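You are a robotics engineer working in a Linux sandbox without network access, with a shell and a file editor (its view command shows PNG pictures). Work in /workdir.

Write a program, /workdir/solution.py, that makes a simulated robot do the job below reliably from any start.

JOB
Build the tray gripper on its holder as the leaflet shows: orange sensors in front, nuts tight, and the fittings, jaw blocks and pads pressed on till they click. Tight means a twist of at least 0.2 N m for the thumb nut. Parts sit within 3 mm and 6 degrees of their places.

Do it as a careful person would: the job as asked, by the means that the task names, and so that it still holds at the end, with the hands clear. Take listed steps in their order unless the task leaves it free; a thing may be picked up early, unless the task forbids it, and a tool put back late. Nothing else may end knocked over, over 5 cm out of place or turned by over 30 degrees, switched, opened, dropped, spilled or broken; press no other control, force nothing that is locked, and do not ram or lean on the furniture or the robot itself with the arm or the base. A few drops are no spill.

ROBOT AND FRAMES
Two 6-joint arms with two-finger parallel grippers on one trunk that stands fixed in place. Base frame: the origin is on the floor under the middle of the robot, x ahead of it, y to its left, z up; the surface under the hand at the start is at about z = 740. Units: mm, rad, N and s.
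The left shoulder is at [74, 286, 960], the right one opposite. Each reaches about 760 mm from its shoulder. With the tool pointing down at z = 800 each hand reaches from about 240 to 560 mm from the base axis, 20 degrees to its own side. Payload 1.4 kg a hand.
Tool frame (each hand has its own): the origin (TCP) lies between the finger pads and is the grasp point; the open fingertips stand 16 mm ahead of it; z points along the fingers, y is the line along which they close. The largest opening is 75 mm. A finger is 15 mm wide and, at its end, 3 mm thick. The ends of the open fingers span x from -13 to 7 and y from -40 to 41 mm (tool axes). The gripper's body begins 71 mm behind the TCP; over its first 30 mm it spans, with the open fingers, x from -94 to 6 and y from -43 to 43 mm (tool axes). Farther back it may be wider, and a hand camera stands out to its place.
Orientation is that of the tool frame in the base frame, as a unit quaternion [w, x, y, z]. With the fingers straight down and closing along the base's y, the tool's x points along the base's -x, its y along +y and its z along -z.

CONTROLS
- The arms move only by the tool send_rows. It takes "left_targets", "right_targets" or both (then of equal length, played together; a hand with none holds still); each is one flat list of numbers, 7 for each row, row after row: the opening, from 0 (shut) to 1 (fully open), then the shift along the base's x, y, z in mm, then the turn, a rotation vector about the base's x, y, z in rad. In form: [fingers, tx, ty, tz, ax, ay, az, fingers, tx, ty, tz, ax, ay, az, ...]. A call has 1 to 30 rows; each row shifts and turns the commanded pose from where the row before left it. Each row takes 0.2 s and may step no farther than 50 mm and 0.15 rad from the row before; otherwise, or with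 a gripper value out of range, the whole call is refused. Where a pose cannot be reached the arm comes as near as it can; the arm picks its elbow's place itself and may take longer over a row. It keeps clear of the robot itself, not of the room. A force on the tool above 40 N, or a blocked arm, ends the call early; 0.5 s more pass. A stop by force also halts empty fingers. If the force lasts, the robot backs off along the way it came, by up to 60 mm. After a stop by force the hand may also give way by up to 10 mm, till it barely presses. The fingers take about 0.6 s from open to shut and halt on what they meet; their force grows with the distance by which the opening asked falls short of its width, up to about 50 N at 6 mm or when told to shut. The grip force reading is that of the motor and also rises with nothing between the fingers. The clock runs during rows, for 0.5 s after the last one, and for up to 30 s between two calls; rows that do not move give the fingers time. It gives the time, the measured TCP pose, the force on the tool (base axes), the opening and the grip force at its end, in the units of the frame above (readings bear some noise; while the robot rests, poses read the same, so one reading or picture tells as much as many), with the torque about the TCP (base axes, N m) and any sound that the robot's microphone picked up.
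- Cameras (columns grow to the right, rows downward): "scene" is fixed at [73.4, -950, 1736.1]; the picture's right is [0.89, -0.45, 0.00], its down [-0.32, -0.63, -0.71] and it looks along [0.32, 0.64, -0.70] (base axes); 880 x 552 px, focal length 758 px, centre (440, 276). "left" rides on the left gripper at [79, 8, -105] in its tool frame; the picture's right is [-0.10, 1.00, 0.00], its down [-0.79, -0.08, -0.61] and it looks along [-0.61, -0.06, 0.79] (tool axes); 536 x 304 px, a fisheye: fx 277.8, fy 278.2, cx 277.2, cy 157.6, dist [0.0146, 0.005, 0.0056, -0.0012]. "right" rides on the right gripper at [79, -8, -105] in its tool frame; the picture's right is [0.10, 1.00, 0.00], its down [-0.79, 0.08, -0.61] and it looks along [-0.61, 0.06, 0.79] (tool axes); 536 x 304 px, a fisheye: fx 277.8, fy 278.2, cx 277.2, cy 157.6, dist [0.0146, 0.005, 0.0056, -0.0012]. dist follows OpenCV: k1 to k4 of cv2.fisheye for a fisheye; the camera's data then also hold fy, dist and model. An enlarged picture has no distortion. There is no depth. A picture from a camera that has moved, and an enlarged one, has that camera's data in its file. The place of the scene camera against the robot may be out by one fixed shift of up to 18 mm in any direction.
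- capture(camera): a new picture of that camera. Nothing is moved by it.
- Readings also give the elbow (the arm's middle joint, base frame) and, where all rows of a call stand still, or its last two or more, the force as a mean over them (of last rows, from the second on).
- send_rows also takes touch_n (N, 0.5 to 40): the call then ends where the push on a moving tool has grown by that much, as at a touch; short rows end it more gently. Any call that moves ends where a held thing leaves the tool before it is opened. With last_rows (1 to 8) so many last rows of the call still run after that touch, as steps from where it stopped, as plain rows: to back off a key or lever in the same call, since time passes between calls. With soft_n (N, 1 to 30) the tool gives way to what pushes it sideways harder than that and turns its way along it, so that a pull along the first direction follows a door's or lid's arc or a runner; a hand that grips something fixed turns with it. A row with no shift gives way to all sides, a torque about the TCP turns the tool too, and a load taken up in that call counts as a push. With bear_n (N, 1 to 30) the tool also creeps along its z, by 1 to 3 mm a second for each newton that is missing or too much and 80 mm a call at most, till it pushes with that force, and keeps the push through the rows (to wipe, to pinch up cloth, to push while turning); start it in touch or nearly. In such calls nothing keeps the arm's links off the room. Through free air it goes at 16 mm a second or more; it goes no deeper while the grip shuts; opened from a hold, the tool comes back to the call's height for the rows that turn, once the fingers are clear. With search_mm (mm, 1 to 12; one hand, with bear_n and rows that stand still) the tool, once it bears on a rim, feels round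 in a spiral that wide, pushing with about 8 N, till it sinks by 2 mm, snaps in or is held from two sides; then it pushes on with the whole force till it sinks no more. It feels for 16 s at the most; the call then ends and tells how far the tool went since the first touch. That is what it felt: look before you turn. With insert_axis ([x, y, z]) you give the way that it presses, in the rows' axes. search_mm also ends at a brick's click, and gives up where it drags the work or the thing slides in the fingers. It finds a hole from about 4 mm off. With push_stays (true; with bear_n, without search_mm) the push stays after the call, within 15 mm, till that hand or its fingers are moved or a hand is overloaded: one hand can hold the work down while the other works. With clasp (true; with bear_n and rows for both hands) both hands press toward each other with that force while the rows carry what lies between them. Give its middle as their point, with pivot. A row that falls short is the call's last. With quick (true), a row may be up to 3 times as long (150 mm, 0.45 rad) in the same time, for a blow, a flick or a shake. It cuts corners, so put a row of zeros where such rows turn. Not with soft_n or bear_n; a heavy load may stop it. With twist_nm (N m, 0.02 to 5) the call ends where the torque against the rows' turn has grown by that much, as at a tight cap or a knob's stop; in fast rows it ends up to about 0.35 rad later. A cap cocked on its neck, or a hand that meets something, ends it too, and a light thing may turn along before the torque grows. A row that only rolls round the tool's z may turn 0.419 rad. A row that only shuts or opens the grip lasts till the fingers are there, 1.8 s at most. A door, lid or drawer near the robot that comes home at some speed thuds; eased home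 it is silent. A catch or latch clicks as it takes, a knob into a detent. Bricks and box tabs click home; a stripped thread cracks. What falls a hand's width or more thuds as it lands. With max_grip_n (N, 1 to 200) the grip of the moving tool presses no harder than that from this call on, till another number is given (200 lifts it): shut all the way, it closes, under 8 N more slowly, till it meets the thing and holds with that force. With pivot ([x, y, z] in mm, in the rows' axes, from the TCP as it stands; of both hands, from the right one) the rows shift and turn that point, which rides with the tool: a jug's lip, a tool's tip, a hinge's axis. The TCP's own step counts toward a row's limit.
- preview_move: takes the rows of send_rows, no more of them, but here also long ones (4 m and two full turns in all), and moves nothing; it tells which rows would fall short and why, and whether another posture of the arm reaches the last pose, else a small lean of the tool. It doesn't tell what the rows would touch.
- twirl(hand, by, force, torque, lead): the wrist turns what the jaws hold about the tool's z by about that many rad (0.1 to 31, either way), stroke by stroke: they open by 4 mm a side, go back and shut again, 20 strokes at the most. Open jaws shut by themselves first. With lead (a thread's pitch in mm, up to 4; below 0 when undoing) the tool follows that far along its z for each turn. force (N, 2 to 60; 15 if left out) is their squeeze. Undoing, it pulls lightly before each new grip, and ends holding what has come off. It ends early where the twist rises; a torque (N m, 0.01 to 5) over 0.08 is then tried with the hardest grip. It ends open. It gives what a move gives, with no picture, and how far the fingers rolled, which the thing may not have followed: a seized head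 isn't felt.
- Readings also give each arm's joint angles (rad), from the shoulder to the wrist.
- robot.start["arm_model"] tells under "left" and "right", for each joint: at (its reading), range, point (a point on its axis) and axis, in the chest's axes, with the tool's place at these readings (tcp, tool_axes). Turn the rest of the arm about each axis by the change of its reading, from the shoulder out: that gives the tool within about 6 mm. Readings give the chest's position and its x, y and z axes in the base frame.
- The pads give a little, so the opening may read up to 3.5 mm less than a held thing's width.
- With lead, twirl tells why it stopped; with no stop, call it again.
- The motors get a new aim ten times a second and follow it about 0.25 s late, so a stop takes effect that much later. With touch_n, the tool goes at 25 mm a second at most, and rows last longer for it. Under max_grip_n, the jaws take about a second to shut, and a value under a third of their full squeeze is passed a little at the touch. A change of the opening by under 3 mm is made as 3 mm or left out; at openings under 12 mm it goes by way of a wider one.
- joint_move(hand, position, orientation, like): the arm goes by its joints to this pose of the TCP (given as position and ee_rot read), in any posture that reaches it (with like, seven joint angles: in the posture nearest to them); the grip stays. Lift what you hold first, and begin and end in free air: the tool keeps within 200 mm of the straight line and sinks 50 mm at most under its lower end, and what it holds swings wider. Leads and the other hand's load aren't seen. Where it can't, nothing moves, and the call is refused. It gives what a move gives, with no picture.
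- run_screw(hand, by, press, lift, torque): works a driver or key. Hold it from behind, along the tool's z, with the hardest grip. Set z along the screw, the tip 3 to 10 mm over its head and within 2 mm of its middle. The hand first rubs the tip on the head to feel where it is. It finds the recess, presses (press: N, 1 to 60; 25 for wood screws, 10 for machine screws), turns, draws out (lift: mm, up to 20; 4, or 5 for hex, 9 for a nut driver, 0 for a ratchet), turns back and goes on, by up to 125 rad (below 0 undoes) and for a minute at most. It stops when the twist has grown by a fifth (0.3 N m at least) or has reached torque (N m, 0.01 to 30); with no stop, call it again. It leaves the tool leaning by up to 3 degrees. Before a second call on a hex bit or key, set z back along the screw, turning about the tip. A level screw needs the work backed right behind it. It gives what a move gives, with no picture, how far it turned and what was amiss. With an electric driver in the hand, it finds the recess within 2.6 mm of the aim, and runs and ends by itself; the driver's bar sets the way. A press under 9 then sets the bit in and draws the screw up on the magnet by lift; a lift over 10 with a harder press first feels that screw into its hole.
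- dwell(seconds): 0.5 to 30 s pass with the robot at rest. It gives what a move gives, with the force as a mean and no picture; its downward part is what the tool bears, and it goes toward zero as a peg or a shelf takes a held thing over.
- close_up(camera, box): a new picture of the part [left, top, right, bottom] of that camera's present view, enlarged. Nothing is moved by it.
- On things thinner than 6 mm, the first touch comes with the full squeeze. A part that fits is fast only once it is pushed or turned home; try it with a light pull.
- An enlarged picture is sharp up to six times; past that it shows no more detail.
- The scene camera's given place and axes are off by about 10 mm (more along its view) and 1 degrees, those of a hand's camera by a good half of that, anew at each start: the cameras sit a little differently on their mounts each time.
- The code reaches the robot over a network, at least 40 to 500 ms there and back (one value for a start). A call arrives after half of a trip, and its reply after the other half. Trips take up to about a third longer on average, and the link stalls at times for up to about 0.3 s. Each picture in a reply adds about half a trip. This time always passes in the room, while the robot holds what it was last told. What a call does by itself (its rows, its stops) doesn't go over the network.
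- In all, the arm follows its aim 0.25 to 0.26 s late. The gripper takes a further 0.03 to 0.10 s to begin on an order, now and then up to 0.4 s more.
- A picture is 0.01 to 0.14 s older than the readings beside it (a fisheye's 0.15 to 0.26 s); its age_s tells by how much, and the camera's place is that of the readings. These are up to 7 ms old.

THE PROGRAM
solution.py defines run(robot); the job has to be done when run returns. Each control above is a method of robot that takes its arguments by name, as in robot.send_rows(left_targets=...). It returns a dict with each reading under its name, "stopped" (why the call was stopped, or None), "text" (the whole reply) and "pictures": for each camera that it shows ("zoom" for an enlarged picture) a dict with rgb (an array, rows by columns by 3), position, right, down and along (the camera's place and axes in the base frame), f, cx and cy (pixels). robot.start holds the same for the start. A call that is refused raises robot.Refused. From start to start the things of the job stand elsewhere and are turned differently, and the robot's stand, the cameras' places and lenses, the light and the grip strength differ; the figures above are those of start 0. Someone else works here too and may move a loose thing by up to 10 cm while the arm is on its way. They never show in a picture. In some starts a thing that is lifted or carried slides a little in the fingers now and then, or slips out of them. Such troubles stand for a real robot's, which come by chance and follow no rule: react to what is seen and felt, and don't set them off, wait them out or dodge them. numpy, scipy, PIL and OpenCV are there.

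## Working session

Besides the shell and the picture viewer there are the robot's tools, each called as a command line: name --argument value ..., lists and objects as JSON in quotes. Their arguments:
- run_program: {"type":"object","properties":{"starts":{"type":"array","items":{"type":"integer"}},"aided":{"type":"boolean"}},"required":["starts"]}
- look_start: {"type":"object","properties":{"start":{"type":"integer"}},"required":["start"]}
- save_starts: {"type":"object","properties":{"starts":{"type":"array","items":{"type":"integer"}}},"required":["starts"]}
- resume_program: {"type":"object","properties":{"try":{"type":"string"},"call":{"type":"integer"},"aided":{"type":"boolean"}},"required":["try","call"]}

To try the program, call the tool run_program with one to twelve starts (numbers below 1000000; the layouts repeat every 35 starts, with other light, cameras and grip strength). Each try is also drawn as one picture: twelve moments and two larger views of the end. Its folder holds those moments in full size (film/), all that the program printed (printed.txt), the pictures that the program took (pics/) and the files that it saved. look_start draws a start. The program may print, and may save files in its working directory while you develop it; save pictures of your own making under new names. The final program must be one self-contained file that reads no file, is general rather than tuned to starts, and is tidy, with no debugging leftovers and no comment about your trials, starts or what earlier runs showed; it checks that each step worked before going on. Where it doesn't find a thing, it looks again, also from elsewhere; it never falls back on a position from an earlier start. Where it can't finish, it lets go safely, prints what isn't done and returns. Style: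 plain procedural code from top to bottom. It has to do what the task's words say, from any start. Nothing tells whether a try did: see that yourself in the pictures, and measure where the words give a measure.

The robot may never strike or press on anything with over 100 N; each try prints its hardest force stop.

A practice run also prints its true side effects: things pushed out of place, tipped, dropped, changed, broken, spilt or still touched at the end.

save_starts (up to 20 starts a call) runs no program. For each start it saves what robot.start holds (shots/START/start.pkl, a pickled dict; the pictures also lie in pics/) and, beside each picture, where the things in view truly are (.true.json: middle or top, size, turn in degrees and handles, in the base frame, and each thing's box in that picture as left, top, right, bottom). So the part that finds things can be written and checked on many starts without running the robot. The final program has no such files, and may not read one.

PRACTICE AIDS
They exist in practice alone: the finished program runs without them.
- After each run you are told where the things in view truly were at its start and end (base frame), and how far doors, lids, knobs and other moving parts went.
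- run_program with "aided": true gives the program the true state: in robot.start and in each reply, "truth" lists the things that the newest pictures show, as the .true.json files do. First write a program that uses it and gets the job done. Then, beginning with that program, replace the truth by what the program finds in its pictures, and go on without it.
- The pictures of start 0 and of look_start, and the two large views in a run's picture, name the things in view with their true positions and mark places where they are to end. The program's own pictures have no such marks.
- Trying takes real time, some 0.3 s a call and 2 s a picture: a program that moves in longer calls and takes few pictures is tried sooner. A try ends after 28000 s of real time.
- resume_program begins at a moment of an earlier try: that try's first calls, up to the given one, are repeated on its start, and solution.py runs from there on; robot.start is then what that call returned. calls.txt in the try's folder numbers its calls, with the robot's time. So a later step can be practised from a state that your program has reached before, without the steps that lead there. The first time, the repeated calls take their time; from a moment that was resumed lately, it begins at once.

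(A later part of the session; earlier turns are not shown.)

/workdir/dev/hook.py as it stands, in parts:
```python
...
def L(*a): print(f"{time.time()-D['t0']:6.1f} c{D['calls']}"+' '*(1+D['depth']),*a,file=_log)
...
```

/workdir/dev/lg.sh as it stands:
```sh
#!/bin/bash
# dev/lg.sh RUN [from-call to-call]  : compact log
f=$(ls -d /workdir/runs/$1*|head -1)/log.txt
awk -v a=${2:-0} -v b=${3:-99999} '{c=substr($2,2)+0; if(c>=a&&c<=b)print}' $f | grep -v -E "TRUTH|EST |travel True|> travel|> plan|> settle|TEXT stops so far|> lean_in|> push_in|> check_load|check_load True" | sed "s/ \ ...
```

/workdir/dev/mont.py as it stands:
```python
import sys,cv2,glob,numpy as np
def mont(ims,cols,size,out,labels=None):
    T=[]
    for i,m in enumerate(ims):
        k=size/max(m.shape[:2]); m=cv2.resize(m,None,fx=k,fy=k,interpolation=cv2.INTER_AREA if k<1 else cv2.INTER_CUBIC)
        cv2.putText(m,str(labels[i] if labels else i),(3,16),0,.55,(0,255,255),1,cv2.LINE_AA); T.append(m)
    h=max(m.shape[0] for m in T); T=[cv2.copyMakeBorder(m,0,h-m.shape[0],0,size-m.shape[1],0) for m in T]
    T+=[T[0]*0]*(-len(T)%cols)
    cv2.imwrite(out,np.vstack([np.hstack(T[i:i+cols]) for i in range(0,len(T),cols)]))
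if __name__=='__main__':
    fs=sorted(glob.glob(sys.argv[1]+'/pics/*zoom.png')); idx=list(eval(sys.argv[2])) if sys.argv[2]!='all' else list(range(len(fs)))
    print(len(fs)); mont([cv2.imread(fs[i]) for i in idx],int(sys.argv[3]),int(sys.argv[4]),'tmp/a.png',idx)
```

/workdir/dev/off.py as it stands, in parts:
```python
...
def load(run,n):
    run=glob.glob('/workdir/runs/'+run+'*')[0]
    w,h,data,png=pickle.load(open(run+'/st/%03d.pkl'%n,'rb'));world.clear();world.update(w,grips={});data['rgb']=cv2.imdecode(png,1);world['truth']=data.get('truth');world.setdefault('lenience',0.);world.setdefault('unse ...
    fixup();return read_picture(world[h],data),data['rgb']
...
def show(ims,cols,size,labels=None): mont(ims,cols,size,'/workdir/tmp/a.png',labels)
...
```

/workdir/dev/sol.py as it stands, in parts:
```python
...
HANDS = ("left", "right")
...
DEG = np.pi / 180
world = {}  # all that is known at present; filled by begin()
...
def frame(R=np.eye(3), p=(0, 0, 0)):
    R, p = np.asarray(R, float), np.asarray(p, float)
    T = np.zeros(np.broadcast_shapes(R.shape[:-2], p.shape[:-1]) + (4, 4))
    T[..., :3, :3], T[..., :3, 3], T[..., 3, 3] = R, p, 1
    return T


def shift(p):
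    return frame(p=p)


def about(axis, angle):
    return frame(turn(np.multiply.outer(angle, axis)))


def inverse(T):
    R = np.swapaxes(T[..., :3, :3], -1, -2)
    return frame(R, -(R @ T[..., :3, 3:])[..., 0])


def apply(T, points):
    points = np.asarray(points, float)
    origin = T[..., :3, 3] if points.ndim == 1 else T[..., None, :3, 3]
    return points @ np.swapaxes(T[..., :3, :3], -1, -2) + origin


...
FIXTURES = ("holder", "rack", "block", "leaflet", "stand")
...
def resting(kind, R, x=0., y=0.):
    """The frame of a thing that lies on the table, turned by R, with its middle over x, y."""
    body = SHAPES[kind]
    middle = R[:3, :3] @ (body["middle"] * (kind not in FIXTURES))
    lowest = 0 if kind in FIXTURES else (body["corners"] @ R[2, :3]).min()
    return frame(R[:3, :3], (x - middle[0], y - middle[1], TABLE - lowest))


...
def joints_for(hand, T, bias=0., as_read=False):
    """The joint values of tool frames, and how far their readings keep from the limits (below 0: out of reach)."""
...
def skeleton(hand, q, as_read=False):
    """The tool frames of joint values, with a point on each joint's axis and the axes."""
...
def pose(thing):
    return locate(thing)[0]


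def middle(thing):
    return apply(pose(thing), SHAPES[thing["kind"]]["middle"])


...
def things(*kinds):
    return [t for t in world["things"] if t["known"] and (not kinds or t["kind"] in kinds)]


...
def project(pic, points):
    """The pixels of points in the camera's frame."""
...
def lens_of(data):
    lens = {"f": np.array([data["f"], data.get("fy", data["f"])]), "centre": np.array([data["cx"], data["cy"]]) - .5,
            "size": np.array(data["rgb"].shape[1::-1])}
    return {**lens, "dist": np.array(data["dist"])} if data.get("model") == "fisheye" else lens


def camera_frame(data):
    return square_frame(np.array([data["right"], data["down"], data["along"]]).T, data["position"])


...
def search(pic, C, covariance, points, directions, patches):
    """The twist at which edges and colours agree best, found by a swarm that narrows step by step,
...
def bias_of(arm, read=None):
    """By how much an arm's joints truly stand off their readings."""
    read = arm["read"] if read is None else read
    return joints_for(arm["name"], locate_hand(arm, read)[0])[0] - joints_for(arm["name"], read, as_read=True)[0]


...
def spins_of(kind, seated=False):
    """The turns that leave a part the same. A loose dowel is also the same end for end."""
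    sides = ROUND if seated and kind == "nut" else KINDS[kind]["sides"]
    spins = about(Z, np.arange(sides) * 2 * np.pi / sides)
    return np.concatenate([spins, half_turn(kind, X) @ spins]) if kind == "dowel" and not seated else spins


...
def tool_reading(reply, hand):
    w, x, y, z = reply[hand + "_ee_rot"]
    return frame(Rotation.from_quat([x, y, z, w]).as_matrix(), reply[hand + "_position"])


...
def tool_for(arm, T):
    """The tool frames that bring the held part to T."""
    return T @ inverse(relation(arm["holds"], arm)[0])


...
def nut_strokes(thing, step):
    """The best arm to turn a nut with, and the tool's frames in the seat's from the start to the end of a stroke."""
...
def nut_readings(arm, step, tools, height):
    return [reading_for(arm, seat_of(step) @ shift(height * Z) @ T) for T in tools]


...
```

```bash
cd /workdir/dev; cat > t9.py <<'E'
from off import *
import re
for run,n,pos in (('024_start19',224,[407.7,47,800.3]),('023_start11',207,None)):
    pic,rgb=load(run,n)
    arm=world['right'];L=world['left']
    print(run,'left parked',L['parked'],pose(L)[:3,3].round(), 'holder',pose(things('holder')[0])[:3,3])
    if pos:
        t=arm['holds'];T=resting('sensor' if t['kind']=='sensor' else t['kind'],about(Z,-40*DEG)@about(Y,90*DEG),382.3,67.2)
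        print(t['kind'])
        # choose spin with reach
        best=None
        T=frame(about(Z,-40*DEG)[:3,:3]@about(Y,90*DEG)[:3,:3],(382.3,67.2,747))
        for S in spins_of(t['kind']):
            G=tool_for(arm,shift(30*Z)@T@S);q,m=joints_for('right',G)
            if m>0: print(G[:3,3].round(),q,G[:3,2], skeleton('right',q)[1][2:5].round().tolist())
    else:
        q=joints_for('right',pose(arm))[0];print(pose(arm)[:3,3],q,skeleton('right',q)[1][2:5].round().tolist())
    print('left',skeleton('left',joints_for('left',pose(L))[0])[1][2:5].round().tolist())
    for t in things():
        if t['kind'] in FIXTURES or t['kind']=='plate': print(t['kind'],middle(t).round(),end='; ')
    print()
E
python3 t9.py
```

```text
024_start19 left parked True [ 267.  398. 1013.] holder [531.19 145.31 740.12]
pin
[408.  46. 788.] [0.71 1.05 0.8  1.07 0.02 1.41] [-0.  0. -1.] [[255.0, -140.0, 1093.0], [441.0, 19.0, 1028.0], [441.0, 18.0, 954.0]]
[406.  44. 787.] [0.69 0.8  1.3  0.56 0.06 1.4 ] [ 0.17  0.2  -0.97] [[227.0, -168.0, 1144.0], [397.0, -29.0, 1019.0], [412.0, -17.0, 948.0]]
[404.  42. 786.] [0.68 0.68 1.66 0.07 0.11 1.41] [ 0.32  0.38 -0.87] [[209.0, -186.0, 1166.0], [355.0, -72.0, 995.0], [384.0, -50.0, 930.0]]
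[403.  40. 785.] [ 0.66  0.67  1.92 -0.45  0.16  1.43] [ 0.45  0.54 -0.71] [[210.0, -190.0, 1167.0], [319.0, -109.0, 955.0], [361.0, -78.0, 902.0]]
[402.  39. 782.] [ 0.64  0.8   2.08 -0.99  0.21  1.47] [ 0.56  0.66 -0.5 ] [[233.0, -177.0, 1145.0], [291.0, -137.0, 903.0], [343.0, -100.0, 865.0]]
left [[19.0, 284.0, 1222.0], [192.0, 468.0, 1226.0], [196.0, 472.0, 1152.0]]
holder [531. 145. 788.]; rack [ 424. -135.  749.]; block [ 534. -206.  757.]; leaflet [898.   9. 871.]; stand [591. -71. 752.]; plate [530.  70. 890.]; plate [530. 221. 889.]; 
023_start11 left parked True [ 287.  398. 1008.] holder [485.04  52.96 740.11]
[363.51 -44.45 794.87] [ 0.62  0.56  1.63  0.5   0.42 -1.09] [[191.0, -207.0, 1183.0], [358.0, -89.0, 1035.0], [371.0, -80.0, 963.0]]
left [[47.0, 286.0, 1221.0], [219.0, 471.0, 1222.0], [221.0, 473.0, 1148.0]]
holder [485.  53. 788.]; rack [ 381. -228.  749.]; block [ 491. -298.  757.]; leaflet [881. -18. 871.]; stand [ 546. -162.  752.]; plate [486. 129. 889.]; plate [486. -22. 889.]; 
```

View /workdir/start0/pics/000_scene.png

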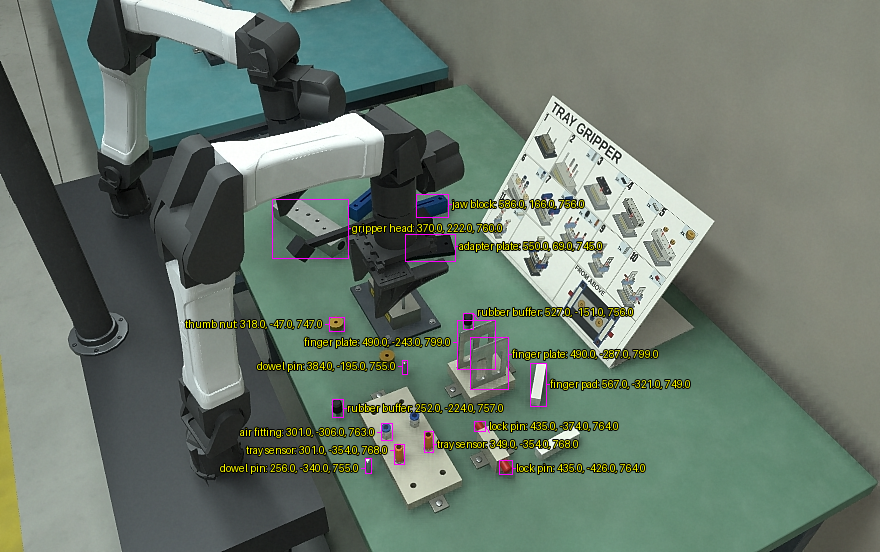

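```bash
cd /workdir/dev; cat > t9.py <<'E'
from off import *
import json
ims=[]
for st in (0,3):
    d=pickle.load(open(f'/workdir/shots/{st}/start.pkl','rb'))
    s=d['pictures']['scene'];lens=lens_of(s);C=camera_frame(s)
    k=3;im=cv2.resize(cv2.convertScaleAbs(np.asarray(s['rgb'])[...,::-1].copy(),alpha=1.8),None,fx=k,fy=k,interpolation=cv2.INTER_CUBIC)
    for h in HANDS:
        T=tool_reading(d,h);q=joints_for(h,T,as_read=True)[0];_,P,A=skeleton(h,q,as_read=True)
        def ball(c,r,col):
            p=apply(inverse(C),c);px=project(lens,p[None])[0];cv2.circle(im,tuple(((px+.5)*k).astype(int).tolist()),int(r/p[2]*lens['f'][0]*k),col,1,cv2.LINE_AA)
        print(A[4],P[3],P[4])
        for t in np.linspace(0,1,6): ball(P[2]+(P[3]-P[2])*t,50,(0,255,255))
        ball(P[4],46,(0,255,255))
        for t in (50,75): ball(P[4]+t*A[4]*np.sign(A[4][0]),34,(0,0,255))
    ims.append(im[0:300*k,130*k:520*k])
show(ims,2,900)
E
python3 t9.py
```

```text
[ 0.7  -0.71 -0.  ] [ 313.37   44.58 1238.09] [ 313.37   44.58 1164.09]
[0.98 0.22 0.  ] [ 363.04 -232.59 1238.  ] [ 363.1  -232.58 1164.  ]
[ 0.87 -0.49  0.  ] [ 346.52  140.8  1238.19] [ 346.57  140.77 1164.19]
[0.85 0.53 0.01] [ 355.81 -117.   1238.46] [ 356.2  -116.76 1164.46]
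```

View /workdir/tmp/a.png

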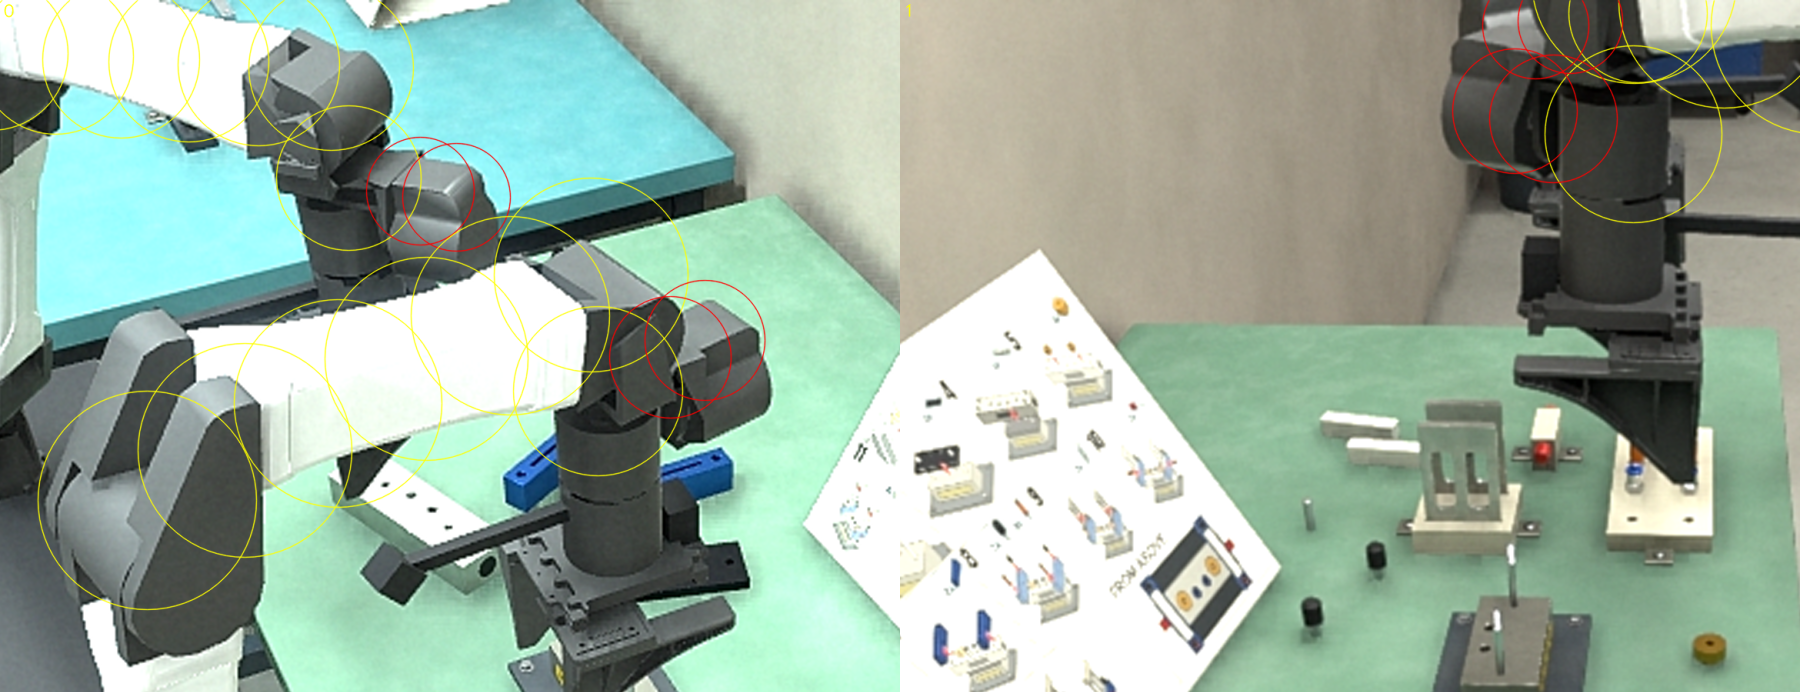

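```bash
cd /workdir; W=200 dev/lg.sh 024_start19 222 243 | grep -v "fit \|PIC" | head -50; echo; W=200 dev/lg.sh 024_start14 174 187 | grep -v "fit \|PIC" | head -40
```

```text
c222 < look_at_seat True [0.1 -0.1 5. ] yaw-52.3 tilt0.2
c223 l n2 o39 [-6.8 2.5 -4.6] -> t331.2 [527.4, 112.5, 837.8] F [0.5, -0.6, 0.1] gap 38.9 0.2 
c224 l n2 o39 [-0.1 -0.2 1.5] -> t332.1 [526.4, 112.2, 838.5] F [0.8, 0.0, 0.5] gap 38.9 0.0 
c225 l n16 o0 [1.1 -0. 1.1] {'quick': True} -> t336.4 [527.3, 112.1, 842.2] F [1.2, -0.9, -0.1] gap 39.3 0.0 
c226 l n16 o0 [0.4 0. -2.8] {'quick': True} -> t340.5 [528.9, 112.0, 840.6] F [-0.1, -0.3, 0.8] gap 39.3 0.0 
c227 l n16 o0 [-1.1 0.1 -1.5] {'quick': True} -> t344.1 [539.1, 109.0, 843.6] F [-2.1, 0.0, -0.5] gap 39.3 0.1 row 14: the force on the tool passed its limit at 40 N (the readings are from after the s
c228 l n1 o39 [0. 0. 0.] -> t344.9 [539.6, 108.9, 844.9] F [-1.5, 1.0, -0.4] gap 39.3 0.0 
c228 > look_at_seat left nut nut
c229 < look_at_seat True [0.1 -0.3 5.5] yaw-65.7 tilt0.2
c230 l n19 o39 [-7.9 1.1 -0.6] -> t349.6 [531.0, 111.6, 845.5] F [0.3, -0.8, -0.6] gap 39.3 0.1 
c231 l n2 o39 [0.9 -0.8 -0.3] -> t350.6 [531.8, 110.8, 845.1] F [0.3, 0.4, -0.5] gap 39.3 0.1 
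c232 l n16 o0 [0.4 -0.3 -0.3] {'quick': True} -> t355.0 [531.7, 110.9, 844.6] F [0.9, 0.6, 0.5] gap 38.9 0.1 
c233 l n16 o0 [0.5 -0.4 -0.2] {'quick': True} -> t359.2 [531.4, 110.7, 845.0] F [0.5, -1.0, 0.4] gap 39.3 0.1 
c234 l n16 o0 [0.8 -0.2 -1. ] {'quick': True} -> t363.6 [533.1, 111.2, 843.9] F [2.1, -2.0, -0.6] gap 39.3 0.1 
c235 l n16 o0 [-0.9 -0.7 -0.2] {'quick': True} -> t367.8 [531.1, 109.5, 843.0] F [0.6, -1.2, 0.3] gap 38.9 0.1 
c236 l n16 o0 [1.1 1. 0.3] {'quick': True} -> t372.0 [533.4, 110.8, 843.6] F [1.5, -0.4, 0.2] gap 39.3 0.0 
c236 > look_at_seat left nut nut
c237 < look_at_seat True [0.1 -0.3 3.8] yaw-61.7 tilt0.2
c238 l n2 o39 [-5.9 1.5 -4.7] -> t373.3 [527.5, 111.6, 837.9] F [0.3, -0.6, 0.7] gap 39.3 0.1 
c239 l n2 o39 [0.5 1.1 1.4] -> t374.3 [528.5, 112.2, 838.3] F [0.7, -0.7, 0.8] gap 39.3 0.0 
c240 l n16 o0 [-0.3 1.3 0.8] {'quick': True} -> t378.5 [527.9, 113.7, 842.7] F [-0.1, -0.4, 0.2] gap 38.9 0.1 
c241 l n16 o0 [0.3 -1.1 -3.9] {'quick': True} -> t382.1 [537.4, 111.2, 843.9] F [-3.5, 1.5, 0.0] gap 38.9 0.0 row 13: the force on the tool passed its limit at 40 N (the readings are from after the st
c242 l n1 o39 [0. 0. 0.] -> t382.9 [538.0, 111.0, 845.2] F [-2.3, 1.3, -0.1] gap 38.9 0.1 
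c242 > look_at_seat left nut nut
c243 < look_at_seat True [-0.1 -0.2 2. ] yaw-60.9 tilt0.2

c174 r n6 o0 [0. -0. -17.6] {'touch_n': 6} -> t261.7 [529.3, -89.0, 853.7] F [-2.1, -1.2, -2.0] gap 24.8 54.8 row 2: TOUCH 
c174 < push_in 6.11 [-0.8 0.6 6.1] yaw44.9 tilt0.1
c174 < slide_in True 
c175 r n1 o35 [0. 0. 0.] -> t262.8 [528.0, -88.8, 852.6] F [1.1, 0.6, 0.3] gap 34.8 0.1 
c176 r n5 o35 [-9.4 -9.6 39.6] -> t264.5 [520.0, -97.5, 893.1] F [-0.4, -1.0, 0.4] gap 34.8 0.0 
c176 > find_on_seat right nut nut [0. 0. 0.] yaw45.0 tilt0.0
c176 > look_at_seat right nut nut 3 0.5
c177 < look_at_seat True [-0. 0.1 6.1] yaw45.0 tilt0.1
c177 < find_on_seat True [-0. 0.1 6.1] yaw45.0 tilt0.1
c177 < install True 
c177 > make_fast nut nut
c177 > tighten nut nut
c178 r n11 o39 [16.7 -5.5 0.2] -> t267.9 [543.8, -100.9, 894.2] F [-1.0, -1.0, -1.6] gap 38.7 0.1 
c179 r n3 o39 [-6.6 -2.5 -1.2] -> t269.2 [546.4, -100.4, 892.4] F [1.0, 0.6, -1.4] gap 38.7 0.0 
c179 < travel False 
c179 < tighten False 
c179 > tighten nut nut
c180 r n3 o39 [-9.2 -3. 0.6] -> t270.5 [541.9, -100.7, 893.5] F [-3.0, 0.0, -0.1] gap 38.7 0.1 
c180 > look_at_seat right nut nut
c181 < look_at_seat True [0. 0.1 6.4] yaw45.0 tilt0.3
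c182 r n5 o39 [-11.2 11.2 -40. ] -> t272.7 [512.0, -100.2, 861.4] F [-0.4, -1.6, 12.5] gap 38.6 0.1 
c183 r n3 o39 [20.6 10.8 -7.6] -> t273.9 [514.0, -98.8, 859.6] F [-6.4, -4.8, 20.1] gap 38.1 0.2 
c184 r n18 o0 [18.7 9.3 -6.3] {'quick': True} -> t276.9 [557.3, -84.2, 884.7] F [-6.6, -1.6, 16.7] gap 0.0 0.0 row 9: the force on the tool passed its limit at 48 N (the readings are from after the st
c185 r n1 o39 [0. 0. 0.] -> t278.0 [555.9, -83.0, 872.6] F [-0.4, -0.7, -1.3] gap 39.0 0.0 
c185 > look_at_seat right nut nut
c186 < look_at_seat True [2.2 1.7 8.8] yaw39.2 tilt1.7
c187 r n30 o39 [-19.4 -7. -15.3] -> t285.1 [529.2, -91.6, 856.3] F [-2.1, -1.2, -0.8] gap 39.0 0.0 
```

```bash
cd /workdir/dev; awk '/PIC/{c=substr($2,2)+0; if(c>=175&&c<=192)print}' ../runs/024_start14/log.txt; awk '/PIC/{c=substr($2,2)+0; if(c>=220&&c<=243)print}' ../runs/024_start19/log.txt; grep -n "c17[89] \|c18[0-4] " ../runs/024_start14/log.txt | grep -i "text\|send" | cut -c1-420; python3 - <<'E'
import pickle
d=pickle.load(open('/workdir/shots/0/start.pkl','rb'))
for j in d['arm_model']['right']['joints'] if 'joints' in d['arm_model']['right'] else [d['arm_model']['right']]: print(j)
E
```

```text
 418.4 c177      PIC 68 r zoom f973
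 424.9 c181      PIC 69 r zoom f972
 434.0 c186      PIC 70 r zoom f917
 504.9 c222      PIC 87 l zoom f1012
 527.9 c229      PIC 88 l zoom f980
 563.5 c237      PIC 89 l zoom f1008
 576.1 c243      PIC 90 l zoom f980
687: 420.8 c178      send_ r n11 o39 [16.7 -5.5  0.2]  -> t267.9 [543.8, -100.9, 894.2] F [-1.0, -1.0, -1.6] T [0.01, -0.13, -0.02] gap 38.7 0.1  
688: 421.8 c179      send_ r n3 o39 [-6.6 -2.5 -1.2]  -> t269.2 [546.4, -100.4, 892.4] F [1.0, 0.6, -1.4] T [0.05, -0.17, -0.02] gap 38.7 0.0  
693: 423.4 c180      send_ r n3 o39 [-9.2 -3.   0.6]  -> t270.5 [541.9, -100.7, 893.5] F [-3.0, 0.0, -0.1] T [0.08, -0.26, -0.02] gap 38.7 0.1  
704: 427.0 c182     send_ r n5 o39 [-11.2  11.2 -40. ]  -> t272.7 [512.0, -100.2, 861.4] F [-0.4, -1.6, 12.5] T [0.0, -0.22, -0.06] gap 38.6 0.1  
705: 428.0 c183     send_ r n3 o39 [20.6 10.8 -7.6]  -> t273.9 [514.0, -98.8, 859.6] F [-6.4, -4.8, 20.1] T [-0.03, -0.37, -0.03] gap 38.1 0.2  
706: 431.6 c184     send_ r n18 o0 [18.7  9.3 -6.3] {'quick': True} -> t276.9 [557.3, -84.2, 884.7] F [-6.6, -1.6, 16.7] T [0.09, -0.16, 0.04] gap 0.0 0.0 row 9: the force on the tool passed its limit at 48 N (the readings are from after the stop) [reset] {'stops so far': '1, the hardest at 48 N'}
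707: 431.6 c184        TEXT stops so far: 1, the hardest at 48 N
{'at': [0.21852, 0.14853, 0.0, 1.59488, 1.39749, 1.56731, 0.21677], 'range': [[-2.58309, 3.01942], [-1.53589, 2.05949], [0.0, 0.0], [0.03491, 3.05433], [-1.53589, 1.53589], [0.03491, 3.10669], [-2.05949, 2.05949]], 'point': [[60.0, -300.0, -40.9], [79.5, -295.6, 0.0], [79.5, -295.6, 0.0], [117.6, -287.2, 261.1], [363.3, -232.6, 278.1], [401.9, -224.1, 204.1], [363.4, -232.5, 168.8]], 'axis': [[0.0, 0.0, 1.0], [-0.2168, 0.9762, 0.0], [0.0, 0.0, 0.0], [-0.2168, 0.9762, 0.0], [-0.2168, 0.9762, 0.0], [-0.9762, -0.2168, -0.0006], [-0.0001, 0.0036, -1.0]], 'slides': [False, False, False, False, False, False, False], 'tcp': [319.4, -232.1, 37.8], 'tool_axes': [[-1.0, -0.0018, 0.0001], [-0.0018, 1.0, 0.0036], [-0.0001, 0.0036, -1.0]]}
```

```bash
cd /workdir/dev; cat > t9.py <<'E'
from off import *
for run,ns,h in (('024_start14',(68,69,70),'right'),('024_start19',(87,88,89,90),'left')):
  for n in ns:
    pic,rgb=load(run,n)
    arm=world[h]
    print(run,n,'read q',joints_for(h,arm['read'],as_read=True)[0],'true',joints_for(h,pose(arm))[0],'bias',bias_of(arm))
  step=[s for s in world['steps'] if s['kind']=='nut' and s['part'] is None][0]
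  thing=[t for t in things('nut') if t['on'] and not t['done']][0]
  a,tools=nut_strokes(thing,step)
  R=nut_readings(a,step,tools,5)
  print(a['name']);print(joints_for(a['name'],np.array(R),as_read=True)[0][::2])
E
python3 t9.py
```

```text
024_start14 68 read q [ 0.4   0.79  0.84  0.93  0.14 -0.37] true [ 0.4   0.81  0.83  0.98  0.12 -0.36] bias [ 0.01  0.02 -0.01  0.05 -0.02  0.01]
024_start14 69 read q [ 0.36  1.1   0.23  1.46  0.34 -1.47] true [ 0.37  1.12  0.22  1.51  0.31 -1.46] bias [ 0.01  0.02 -0.01  0.05 -0.02  0.01]
024_start14 70 read q [ 0.47  1.2   0.13  1.37 -0.4   1.08] true [ 0.47  1.22  0.12  1.41 -0.42  1.09] bias [ 0.01  0.02 -0.01  0.05 -0.02  0.01]
right
[[ 0.39  1.05  0.49  1.27  0.34 -1.44]
 [ 0.39  0.99  0.62  1.12  0.32 -1.16]
 [ 0.39  0.93  0.72  1.    0.27 -0.89]
 [ 0.4   0.9   0.79  0.91  0.21 -0.63]
 [ 0.41  0.87  0.84  0.85  0.14 -0.37]
 [ 0.41  0.86  0.86  0.82  0.06 -0.11]
 [ 0.42  0.87  0.86  0.82 -0.03  0.15]
 [ 0.43  0.88  0.83  0.86 -0.11  0.41]
 [ 0.43  0.9   0.78  0.93 -0.18  0.67]
 [ 0.44  0.94  0.7   1.03 -0.23  0.94]
 [ 0.44  1.    0.6   1.15 -0.27  1.21]]
024_start19 87 read q [-0.45  1.07  0.5   1.25  0.45 -1.24] true [-0.45  1.09  0.5   1.16  0.43 -1.2 ] bias [ 0.    0.02  0.   -0.08 -0.02  0.04]
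024_start19 88 read q [-0.36  0.81  1.01  0.66 -0.1   0.18] true [-0.36  0.82  1.01  0.57 -0.12  0.22] bias [-0.    0.01 -0.   -0.09 -0.02  0.04]
024_start19 89 read q [-0.45  1.05  0.55  1.21  0.46 -1.23] true [-0.45  1.06  0.55  1.13  0.43 -1.19] bias [ 0.    0.02 -0.   -0.09 -0.02  0.04]
024_start19 90 read q [-0.35  0.8   1.02  0.66 -0.14  0.25] true [-0.35  0.81  1.02  0.58 -0.16  0.29] bias [ 0.    0.01 -0.   -0.09 -0.02  0.04]
left
[[-0.45  1.06  0.52  1.24  0.46 -1.24]
 [-0.44  0.95  0.75  1.02  0.4  -0.95]
 [-0.43  0.87  0.89  0.85  0.31 -0.67]
 [-0.41  0.83  0.98  0.75  0.2  -0.41]
 [-0.39  0.81  1.02  0.7   0.07 -0.15]
 [-0.36  0.81  1.01  0.7  -0.06  0.1 ]
 [-0.34  0.83  0.97  0.76 -0.18  0.36]
 [-0.32  0.88  0.87  0.87 -0.29  0.63]
 [-0.31  0.96  0.72  1.04 -0.38  0.91]
 [-0.3   1.08  0.48  1.28 -0.43  1.2 ]]
```

```bash
cd /workdir/dev; cat > /tmp/st.py <<'E'
import re,glob,numpy as np
np.set_printoptions(precision=1,suppress=True)
out=[]
for f in sorted(glob.glob('/workdir/runs/02[34]_*/log.txt')):
    last={};ctx=[];kind=''
    for l in open(f):
        w=l.split()
        if len(w)>3 and w[2]=='>':
            ctx.append(w[3])
            if w[3]=='fit_part': kind=w[4]
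        if len(w)>3 and w[2]=='<' and ctx: ctx.pop()
        m=re.search(r'c(\d+)\s+send_ (\w) n(\d+) o(\d+) \[([^\]]*)\] (\{.*?\})? ?-> t\S+ \[([^\]]*)\] F \[([^\]]*)\].*gap \S+ \S+ (.*)',l)
        if m:
            p=np.array(eval(m[7]));h=m[2]
            if h in last and ctx and ctx[-1]=='travel' and 'row' not in m[9][:6] and int(m[3])<30 and lastn[h]<30:
                d=p-last[h]-np.array(m[5].split(),float);out.append((np.linalg.norm(d),f.split('/')[-2],m[1],kind,d,p))
            last[h]=p;lastn=globals().setdefault('lastn',{});lastn[h]=int(m[3])
a=np.array([o[0] for o in out]);print(len(a),np.percentile(a,[50,90,97,99]))
for o in sorted(out,key=lambda o:-o[0])[:22]: print(round(o[0],1),*o[1:])
E
python3 /tmp/st.py
```

```text
888 [ 2.   4.7 14.3 20.3]
72.6 023_start14 569 jaw [-24.6 -15.8 -66.5] [ 529.8 -250.1  779.7]
50.6 023_start14 573 jaw [-46.5 -19.7   2.7] [ 572.5 -211.6  808.2]
45.9 023_start14 574 jaw [35.3 28.2  8.2] [ 653.6 -163.1  814.4]
33.4 023_start14 563 jaw [ 6.4 11.4 30.7] [ 575.2 -278.3  875.8]
26.4 023_start14 561 jaw [ 4.9 16.1 20.3] [ 573.5 -273.3  864.8]
24.7 024_start19 787 pin [ -6.3  18.7 -14.9] [ 419.2 -325.1  772.1]
24.3 023_start14 564 jaw [ 5.3  9.6 21.7] [ 574.  -280.1  866.2]
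22.0 023_start14 553 jaw [-14.7   5.4  15.4] [ 554.1 -283.6  860.3]
21.3 023_start14 788 sensor [-0.8  4.3 20.8] [ 536.4 -196.7  821.9]
20.1 023_start14 554 jaw [-13.5   7.3  13. ] [ 555.3 -281.6  857.7]
19.2 023_start14 791 sensor [-6.4  6.7 16.8] [ 531.4 -193.8  818. ]
18.4 023_start14 802 sensor [ 7.1 -2.6 16.8] [ 544.6 -202.3  817.7]
17.7 023_start14 756 sensor [ 2.2  6.4 16.4] [ 539.3 -196.   818.3]
17.6 023_start14 575 jaw [11.9 -8.7 -9.6] [ 630.3 -200.8  796.3]
17.5 023_start14 794 sensor [ 5.4  3.9 16.2] [ 542.9 -195.8  817. ]
17.4 023_start14 555 jaw [-9.5  7.6 12.5] [ 559.1 -281.3  857. ]
17.3 024_start19 786 pin [  3.4 -12.2  11.8] [409.3  49.6 796.3]
16.5 024_start19 783 pin [  2.6 -14.4   7.6] [407.7  47.  800.3]
16.4 023_start14 796 sensor [ -6.4 -10.6 -10.7] [ 537.8 -187.5  792.3]
16.1 023_start14 764 sensor [ 4.1  6.4 14.2] [ 541.3 -196.5  816.1]
16.1 023_start14 110 dowel [ 3.1 15.3  3.8] [ 539.5 -235.4  804.5]
15.6 023_start14 111 dowel [ -8.9 -12.6   2.3] [ 528.  -264.6  802.8]
```

```bash
cd /workdir/dev; sed -i 's/02\[34\]_/024_/' /tmp/st.py; python3 /tmp/st.py | head -16; python3 sm.py 024_start19 024_start14 024_start4/ | sed 's/ sk0,0//g' | cut -c1-330
```

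```text
443 [2.  3.7 5.9 9.2]
24.7 024_start19 787 pin [ -6.3  18.7 -14.9] [ 419.2 -325.1  772.1]
17.3 024_start19 786 pin [  3.4 -12.2  11.8] [409.3  49.6 796.3]
16.5 024_start19 783 pin [  2.6 -14.4   7.6] [407.7  47.  800.3]
15.3 024_start19 784 pin [ -0.1 -14.    6.2] [404.9  48.2 800. ]
9.7 024_start14 179 nut [ 9.2  3.  -0.6] [ 546.4 -100.4  892.4]
8.5 024_start19 455 jaw [-6.9  1.7 -4.7] [524.9  78.9 856.8]
8.2 024_start5 154 head [-0.9  8.1  0.1] [532.2 108.  882.2]
7.7 024_start4 478 buffer [-2.3  0.4 -7.3] [ 468.3 -115.   918.9]
7.5 024_start19 166 head [-3.2  6.8  0.3] [532.5 158.6 878.7]
7.5 024_start14 369 jaw [-5.9 -3.5 -3. ] [ 504.6 -124.9  891.4]
7.5 024_start14 178 nut [7.1 2.1 0.9] [ 543.8 -100.9  894.2]
6.9 024_start5 127 head [4.2 2.9 4.6] [454.6 291.3 794.5]
6.0 024_start4 172 nut [-5.4  2.5  0.7] [ 273.1  391.6 1004.6]
5.9 024_start4 32 dowel [-1.4  5.7 -0.9] [ 275.6  395.4 1004.3]
5.8 024_start14 72 dowel [-2.6 -0.8  5.1] [ 662.4 -488.2  816.7]
== 024_start19
survey 132.6 p 41  FORGET(dowel c18) GO_AND_SEE - GO_AND_SEE FALLEN
dowel c55 p41: [r t45s0>t45s0] L7.6 p-0.3 @[0. 0. 0.5] y-0.0 t0.2  59s
dowel c83 p49: [l t18s0>t18s0] L6.95 p1.19 @[0.1 -0. 0.2] y0.0 t0.3  48s
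adapter c107 p56: NONE NUDGE FORGET(adapter c116) GO_AND_SEE FOUND [r t45s0>t45s0 sl1 LAY] [l t-9s0>t-9s0] L51.3 p-1.2 @[-0.2 0.1 0.4] y-0.2 t0.6  108s
head c156 p70: [l t-9s0>t-9s0] L44.3 L41.0 p25.7 L15.2 p-1.3 @[-0.2 0.4 0.6] y-0.1 t0.7  81s
nut c188 p78: [l t18s0>t18s0] L6.56 p6.21 @[0. -0. 6.3] y-37.1 t0.2 STOP(c227 row 14: the force on the tool passed its limit at 40 N (the) STOP(c241 row 13: the force on the tool passed its limit at 40 N (the)  253s
nut c274 p92: [l t18s0>t18s0] L11.8 L9.65 p7.18 @[-0.2 -0. 6. ] y-53.1 t0.4  230s
fitting c355 p107: [l t18s0>t18s0] L5.27 p1.84 L0.52 L-0.1 <snap> L-1.9 @[-0. -0. 0.1] y0.0 t0.3  78s
fitting c383 p114: [l t27s0>t27s0] !check_load(c392) L5.44 p1.11 L0.55 L0.03 <snap> L-2.4 @[-0. -0. 0.1] y0.0 t0.5  76s
jaw c411 p121: [l t45s0>t45s0] <thud> STOP(c421 row 8: the held thing left the tool [reset] {'heard': 'thud') <T : thud | stops so far: 2,> FORGET(jaw c421) !travel(c421) !bring(c421) !install(c421) GO_AND_SEE FALLEN [l t36s0>t-54s0 LAY] [l t-9s0>t81s0] L2.61 p0.92 L1.09 L0.14 L-0.1 <snap> L-2.7 @[0.1 0.1 -0.2] y-0.8 t1.1  204s
jaw c476 p139: [l t54s0>t54s0] L5.25 p0.87 L0.27 L-0.1 L-2.3 STOP(c501 row 8: the force on the tool passed its limit at 43 N (the) L-9.0 @[0. -0.2 0.4] y0.9 t1.5 PRESS_ON_TOP <snap> @[-0. 0. 0.] y-1.4 t0.2  123s
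buffer c516 p148: [l t36s0>t35s0] L13.6 L5.24 p0.53 @[0.1 0.1 0.3] y-0.0 t0.5  65s
buffer c544 p156: [l t54s0>t54s0] FORGET(buffer c546) - !take(c546) GO_AND_SEE FALLEN [l t54s0>t54s0] L6.49 p0.42 @[0.1 0.1 0.2] y-0.0 t0.5  82s
sensor c573 p166: [r t27s0>t27s0] <thud> STOP(c585 row 12: the held thing left the tool [reset] {'heard': 'thud) <T : thud | stops so far: 3,> FORGET(sensor c585) !travel(c585) !bring(c585) !install(c585) GO_AND_SEE FOUND [r t-22s15>t-22s15 LAY] [l t20s0>t-72s0] !check_load(c616) L5.31 p2.27 L0.55 p1.32 @[-0.1 0.1 0.4] y-0.0 t0.
sensor c630 p181: [l t27s0>t27s0] !check_load(c643) L13.8 L8.84 p2.21 L1.67 p1.72 @[-0. -0. 0.2] y0.0 t0.6  103s
plate c662 p189: [r t45s2>t45s0] !bring(c675) !install(c675) PUT_AWAY [r t15s0>t54s0] FORGET(plate c684) FALLEN !take(c684) NONE NUDGE FORGET(plate c691) GO_AND_SEE FOUND [r t-9s0>t81s0] L20.6 L13.4 p0.41 @[-0. -0.1 -0.1] y0.0 t1.4  190s
plate c724 p207: [l t54s2>t54s0] L15.7 p-0.2 @[0. -0. -0.7] y0.2 t1.2  72s
pin c748 p214: [r t-40s30>t-64s60] L18.9 p-0.3 @[-0. -0.1 0.3] y-0.0 t1.2  86s
pin c773 p221: [r t-1s0>t0s0 LAY] !travel(c784) STOP(c785 row 2: the arm was blocked (forearm on something outside) [) !travel(c786) !set_down(c786) PUT_AWAY [r t18s0>t18s0 LAY] [l t0s0>t15s15] !check_load(c820) L24.9 L14.1 p0.94 @[-0.1 0. 0. ] y0.0 t0.9  199s
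pad c836 p236: [r t45s0>t45s1] FORGET(pad c841) !!ValueError: attempt to get argmax of an empty sequence missing ['pad'] 2338.8s
== 024_start14
survey 90.2 p 29 
dowel c39 p29: [r t18s0>t18s0] L8.96 L5.97 p-0.7 @[0.1 0.1 0.3] y-0.0 t0.5  70s
dowel c71 p38: [r t45s0>t45s0] L5.93 p0.18 @[0. 0. 0.5] y-0.0 t0.3  51s
adapter c94 p45: [l t45s0>t45s0] L46.7 p-0.5 @[-0.3 0. -0. ] y-0.1 t0.1  59s
head c119 p53: [r t27s0>t27s0] L45.7 L41.1 p27.9 L27.4 p27.9 FEEL p-0.9 @[-0. 0.1 0.2] y-0.1 t0.3  104s
nut c153 p61: [r t18s0>t18s0] L6.41 p6.11 @[-0. 0.1 6.1] y45.0 t0.1 !travel(c179) !tighten(c179) STOP(c184 ow 9: the force on the tool passed its limit at 48 N (the re)  173s
nut c221 p74: [r t27s0>t27s0] L6.08 p5.97 @[0. 0. 6.3] y45.3 t0.2  162s
fitting c283 p86: [r t18s0>t18s0] L3.42 p1.02 L0.46 L-0.8 <snap> L-3.8 @[-0. -0. 0.] y-0.0 t0.2  71s
fitting c310 p93: [r t18s0>t18s0] L4.96 p2.01 L-0.3 L-0.9 <snap> L-3.4 @[-0. 0. 0.1] y-0.0 t0.2  82s
jaw c340 p101: [l t45s0>t-45s0 LAY] [r t-27s0>t63s0] L4.77 p0.94 L-0.0 L-0.5 L-1.7 <snap> L-4.2 @[0.1 -0. -0.2] y0.0 t0.4  165s
jaw c390 p112: [l t-31s12>t63s0 sl1 sk12,15 LAY] [l t-54s0>t36s0] L1.64 p0.05 L-1.3 <snap> L-3.1 @[0.2 0.3 -0.1] y0.2 t0.6  132s
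buffer c435 p123: [r t27s0>t26s0] L8.19 p-0.1 @[0.1 0.1 0.3] y-0.0 t0.5  57s
buffer c460 p131: [r t45s0>t44s0] L5.86 p1.98 L0.5 p0.52 @[0.1 -0. 0.1] y0.0 t0.3  62s
sensor c484 p138: [r t9s0>t9s0] L8.61 p0.83 @[-0. -0. 0.1] y-0.0 t0.4  49s
sensor c506 p145: [r t27s0>t27s0] L8.22 p0.46 @[-0.7 0. 1.3] y-0.0 t1.8  65s
plate c530 p153: [r t27s1>t27s0] L17.1 L16.9 L15.8 p16.3 L14.9 p14.7 FEEL p3.95 FEEL p1.7 !slide_in(c570) L20.1 !check_load(c583) <thud> <T : thud | stops so far: 1,> L8.88 p13.5 L13.2 p-1.1 !slide_in(c592) !check_load(c595) !check_load(c596) !check_load(c598) !check_load(c599) !bring(c599) !install(c599) PUT_AWAY !check_load(c6
plate c629 p179: [r t36s2>t36s0] L17.9 L16.7 p-0.3 @[-0. 0.1 -0.1] y-0.2 t1.5  94s
pin c657 p187: [r t15s15>t0s0] !check_load(c668) !check_load(c669) !check_load(c671) L14.9 p-1.3 @[-0. 0. 0.] y0.0 t0.5  72s
pin c683 p196: [r t-1s0>t45s45] !check_load(c695) L9.89 p3.83 L-0.5 p-0.1 @[0. 0. 0.2] y-0.0 t0.8  89s
pad c709 p203: [r t28s0>t27s1] L4.13 p1.02 L-0.2 <snap> L-1.7 @[0. -0. 0.1] y-0.1 t0.6  106s
pad c736 p210: [r t36s0>t36s1] L7.09 L13.9 L12.7 L10.6 L13.3 L11.8 L10.5 L9.69 !find_mouth(c789) p11.0 L11.2 p13.3 FEEL p2.2 L1.01 <snap> L-1.6 @[0.1 0.1 0.1] y0.2 t0.4  298s
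 missing [] 2504.7s
== 024_start4
survey 72.5 p 23 
dowel c31 p23: [r t9s0>t9s0] L9.19 L6.85 p0.2 @[-0. 0.1 0.2] y0.0 t0.5  65s
dowel c62 p31: [r t9s0>t9s0] L12.3 L5.53 p0.8 @[-0.1 0.1 0.4] y0.0 t0.8  54s
adapter c90 p39: [l t18s0>t18s0] L49.3 p-0.2 @[-0.5 0.2 -0.2] y0.1 t0.1  54s
head c113 p46: [l t18s0>t18s0] !check_load(c125) L46.1 L45.8 L42.4 L42.8 L45.1 L36.2 p28.8 L28.4 p28.3 FEEL p-1.1 @[0.1 0.1 0.1] y-0.3 t0.3  141s
nut c171 p58: [r t9s0>t9s0] STOP(c183 row 1: the held thing left the tool [reset]) FORGET(nut c183) !travel(c183) !bring(c183) !install(c183) GO_AND_SEE FOUND [l t45s0>t-33s0 LAY] [l t-30s0>t72s0] STOP(c213 row 3: the held thing left the tool [reset]) FORGET(nut c213) !check_load(c213) !take(c213) GO_AND_SEE FOUND [l t27s0>t27s0
nut c271 p83: [l t18s0>t18s0] L6.18 p6.08 @[-0. -0.1 6.2] y-30.2 t0.0  158s
fitting c328 p95: [r t9s0>t9s0] L7.66 p1.23 L0.99 L0.06 <snap> L-1.6 @[-0. -0. -0.] y0.0 t0.3  77s
fitting c356 p102: [r t9s0>t9s0] L9.07 L8.66 p0.96 L-0.1 L-0.3 <snap> L-2.0 @[0. -0. 0.] y0.0 t0.1  83s
jaw c389 p110: [l t36s0>t-54s0 LAY] [r t-45s0>t45s0] L1.87 p1.04 L0.31 L-0.1 <snap> L-2.2 @[0. -0. 0.3] y0.1 t0.3  132s
jaw c437 p121: [l t18s0>t90s90] L1.94 p1.15 L0.86 L-0.0 <snap> L-1.5 @[-0.2 -0. 0. ] y0.7 t0.2  94s
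buffer c467 p128: [r t27s0>t27s0] L6.88 p1.1 @[0. -0.1 0.2] y0.0 t0.3  53s
buffer c491 p135: [r t-18s0>t-18s0] FORGET(buffer c495) - !take(c496) GO_AND_SEE FOUND [r t45s0>t45s0] L8.74 p0.78 @[-0. 0. 0.1] y0.0 t0.2  81s
sensor c522 p146: [r t9s0>t9s0] L6.8 p0.97 @[-0.6 0. 1.7] y0.0 t0.9  48s
sensor c543 p153: [r t9s0>t9s0] L10.4 L4.56 p0.25 @[-0.4 0.3 1. ] y0.0 t1.3  73s
plate c570 p161: [r t9s1>t9s0] L16.5 p-0.2 @[-0. 0. -0.2] y0.2 t0.8  59s
plate c592 p168: [r t18s2>t18s0] !check_load(c605) L17.4 L17.4 L16.6 p-2.7 @[-0.1 -0. -0.5] y-0.0 t1.6  92s
pin c627 p177: [r t0s0>t0s0] !check_load(c638) !check_load(c638) !check_load(c640) !check_load(c640) !bring(c640) !install(c640) PUT_AWAY [r t-35s30>t-23s15] !check_load(c658) L26.2 L21.0 p4.63 L0.6 p0.76 @[0. 0. 0.4] y0.0 t0.5  149s
pin c677 p190: [r t0s0>t15s15] !check_load(c689) L11.8 p-0.7 @[0. -0. -0.1] y0.0 t0.4  70s
pad c700 p196: [r t9s0>t9s1] L6.7 p0.03 L-0.8 <snap> L-2.2 @[0.5 -0. -1.1] y-0.1 t0.8  94s
pad c728 p203: [r t45s0>t45s2 sl1] L11.7 L3.19 p0.84 L0.38 <snap> L-1.4 @[0. 0. 0.2] y0.2 t0.3  112s
 missing [] 2012.2s
```

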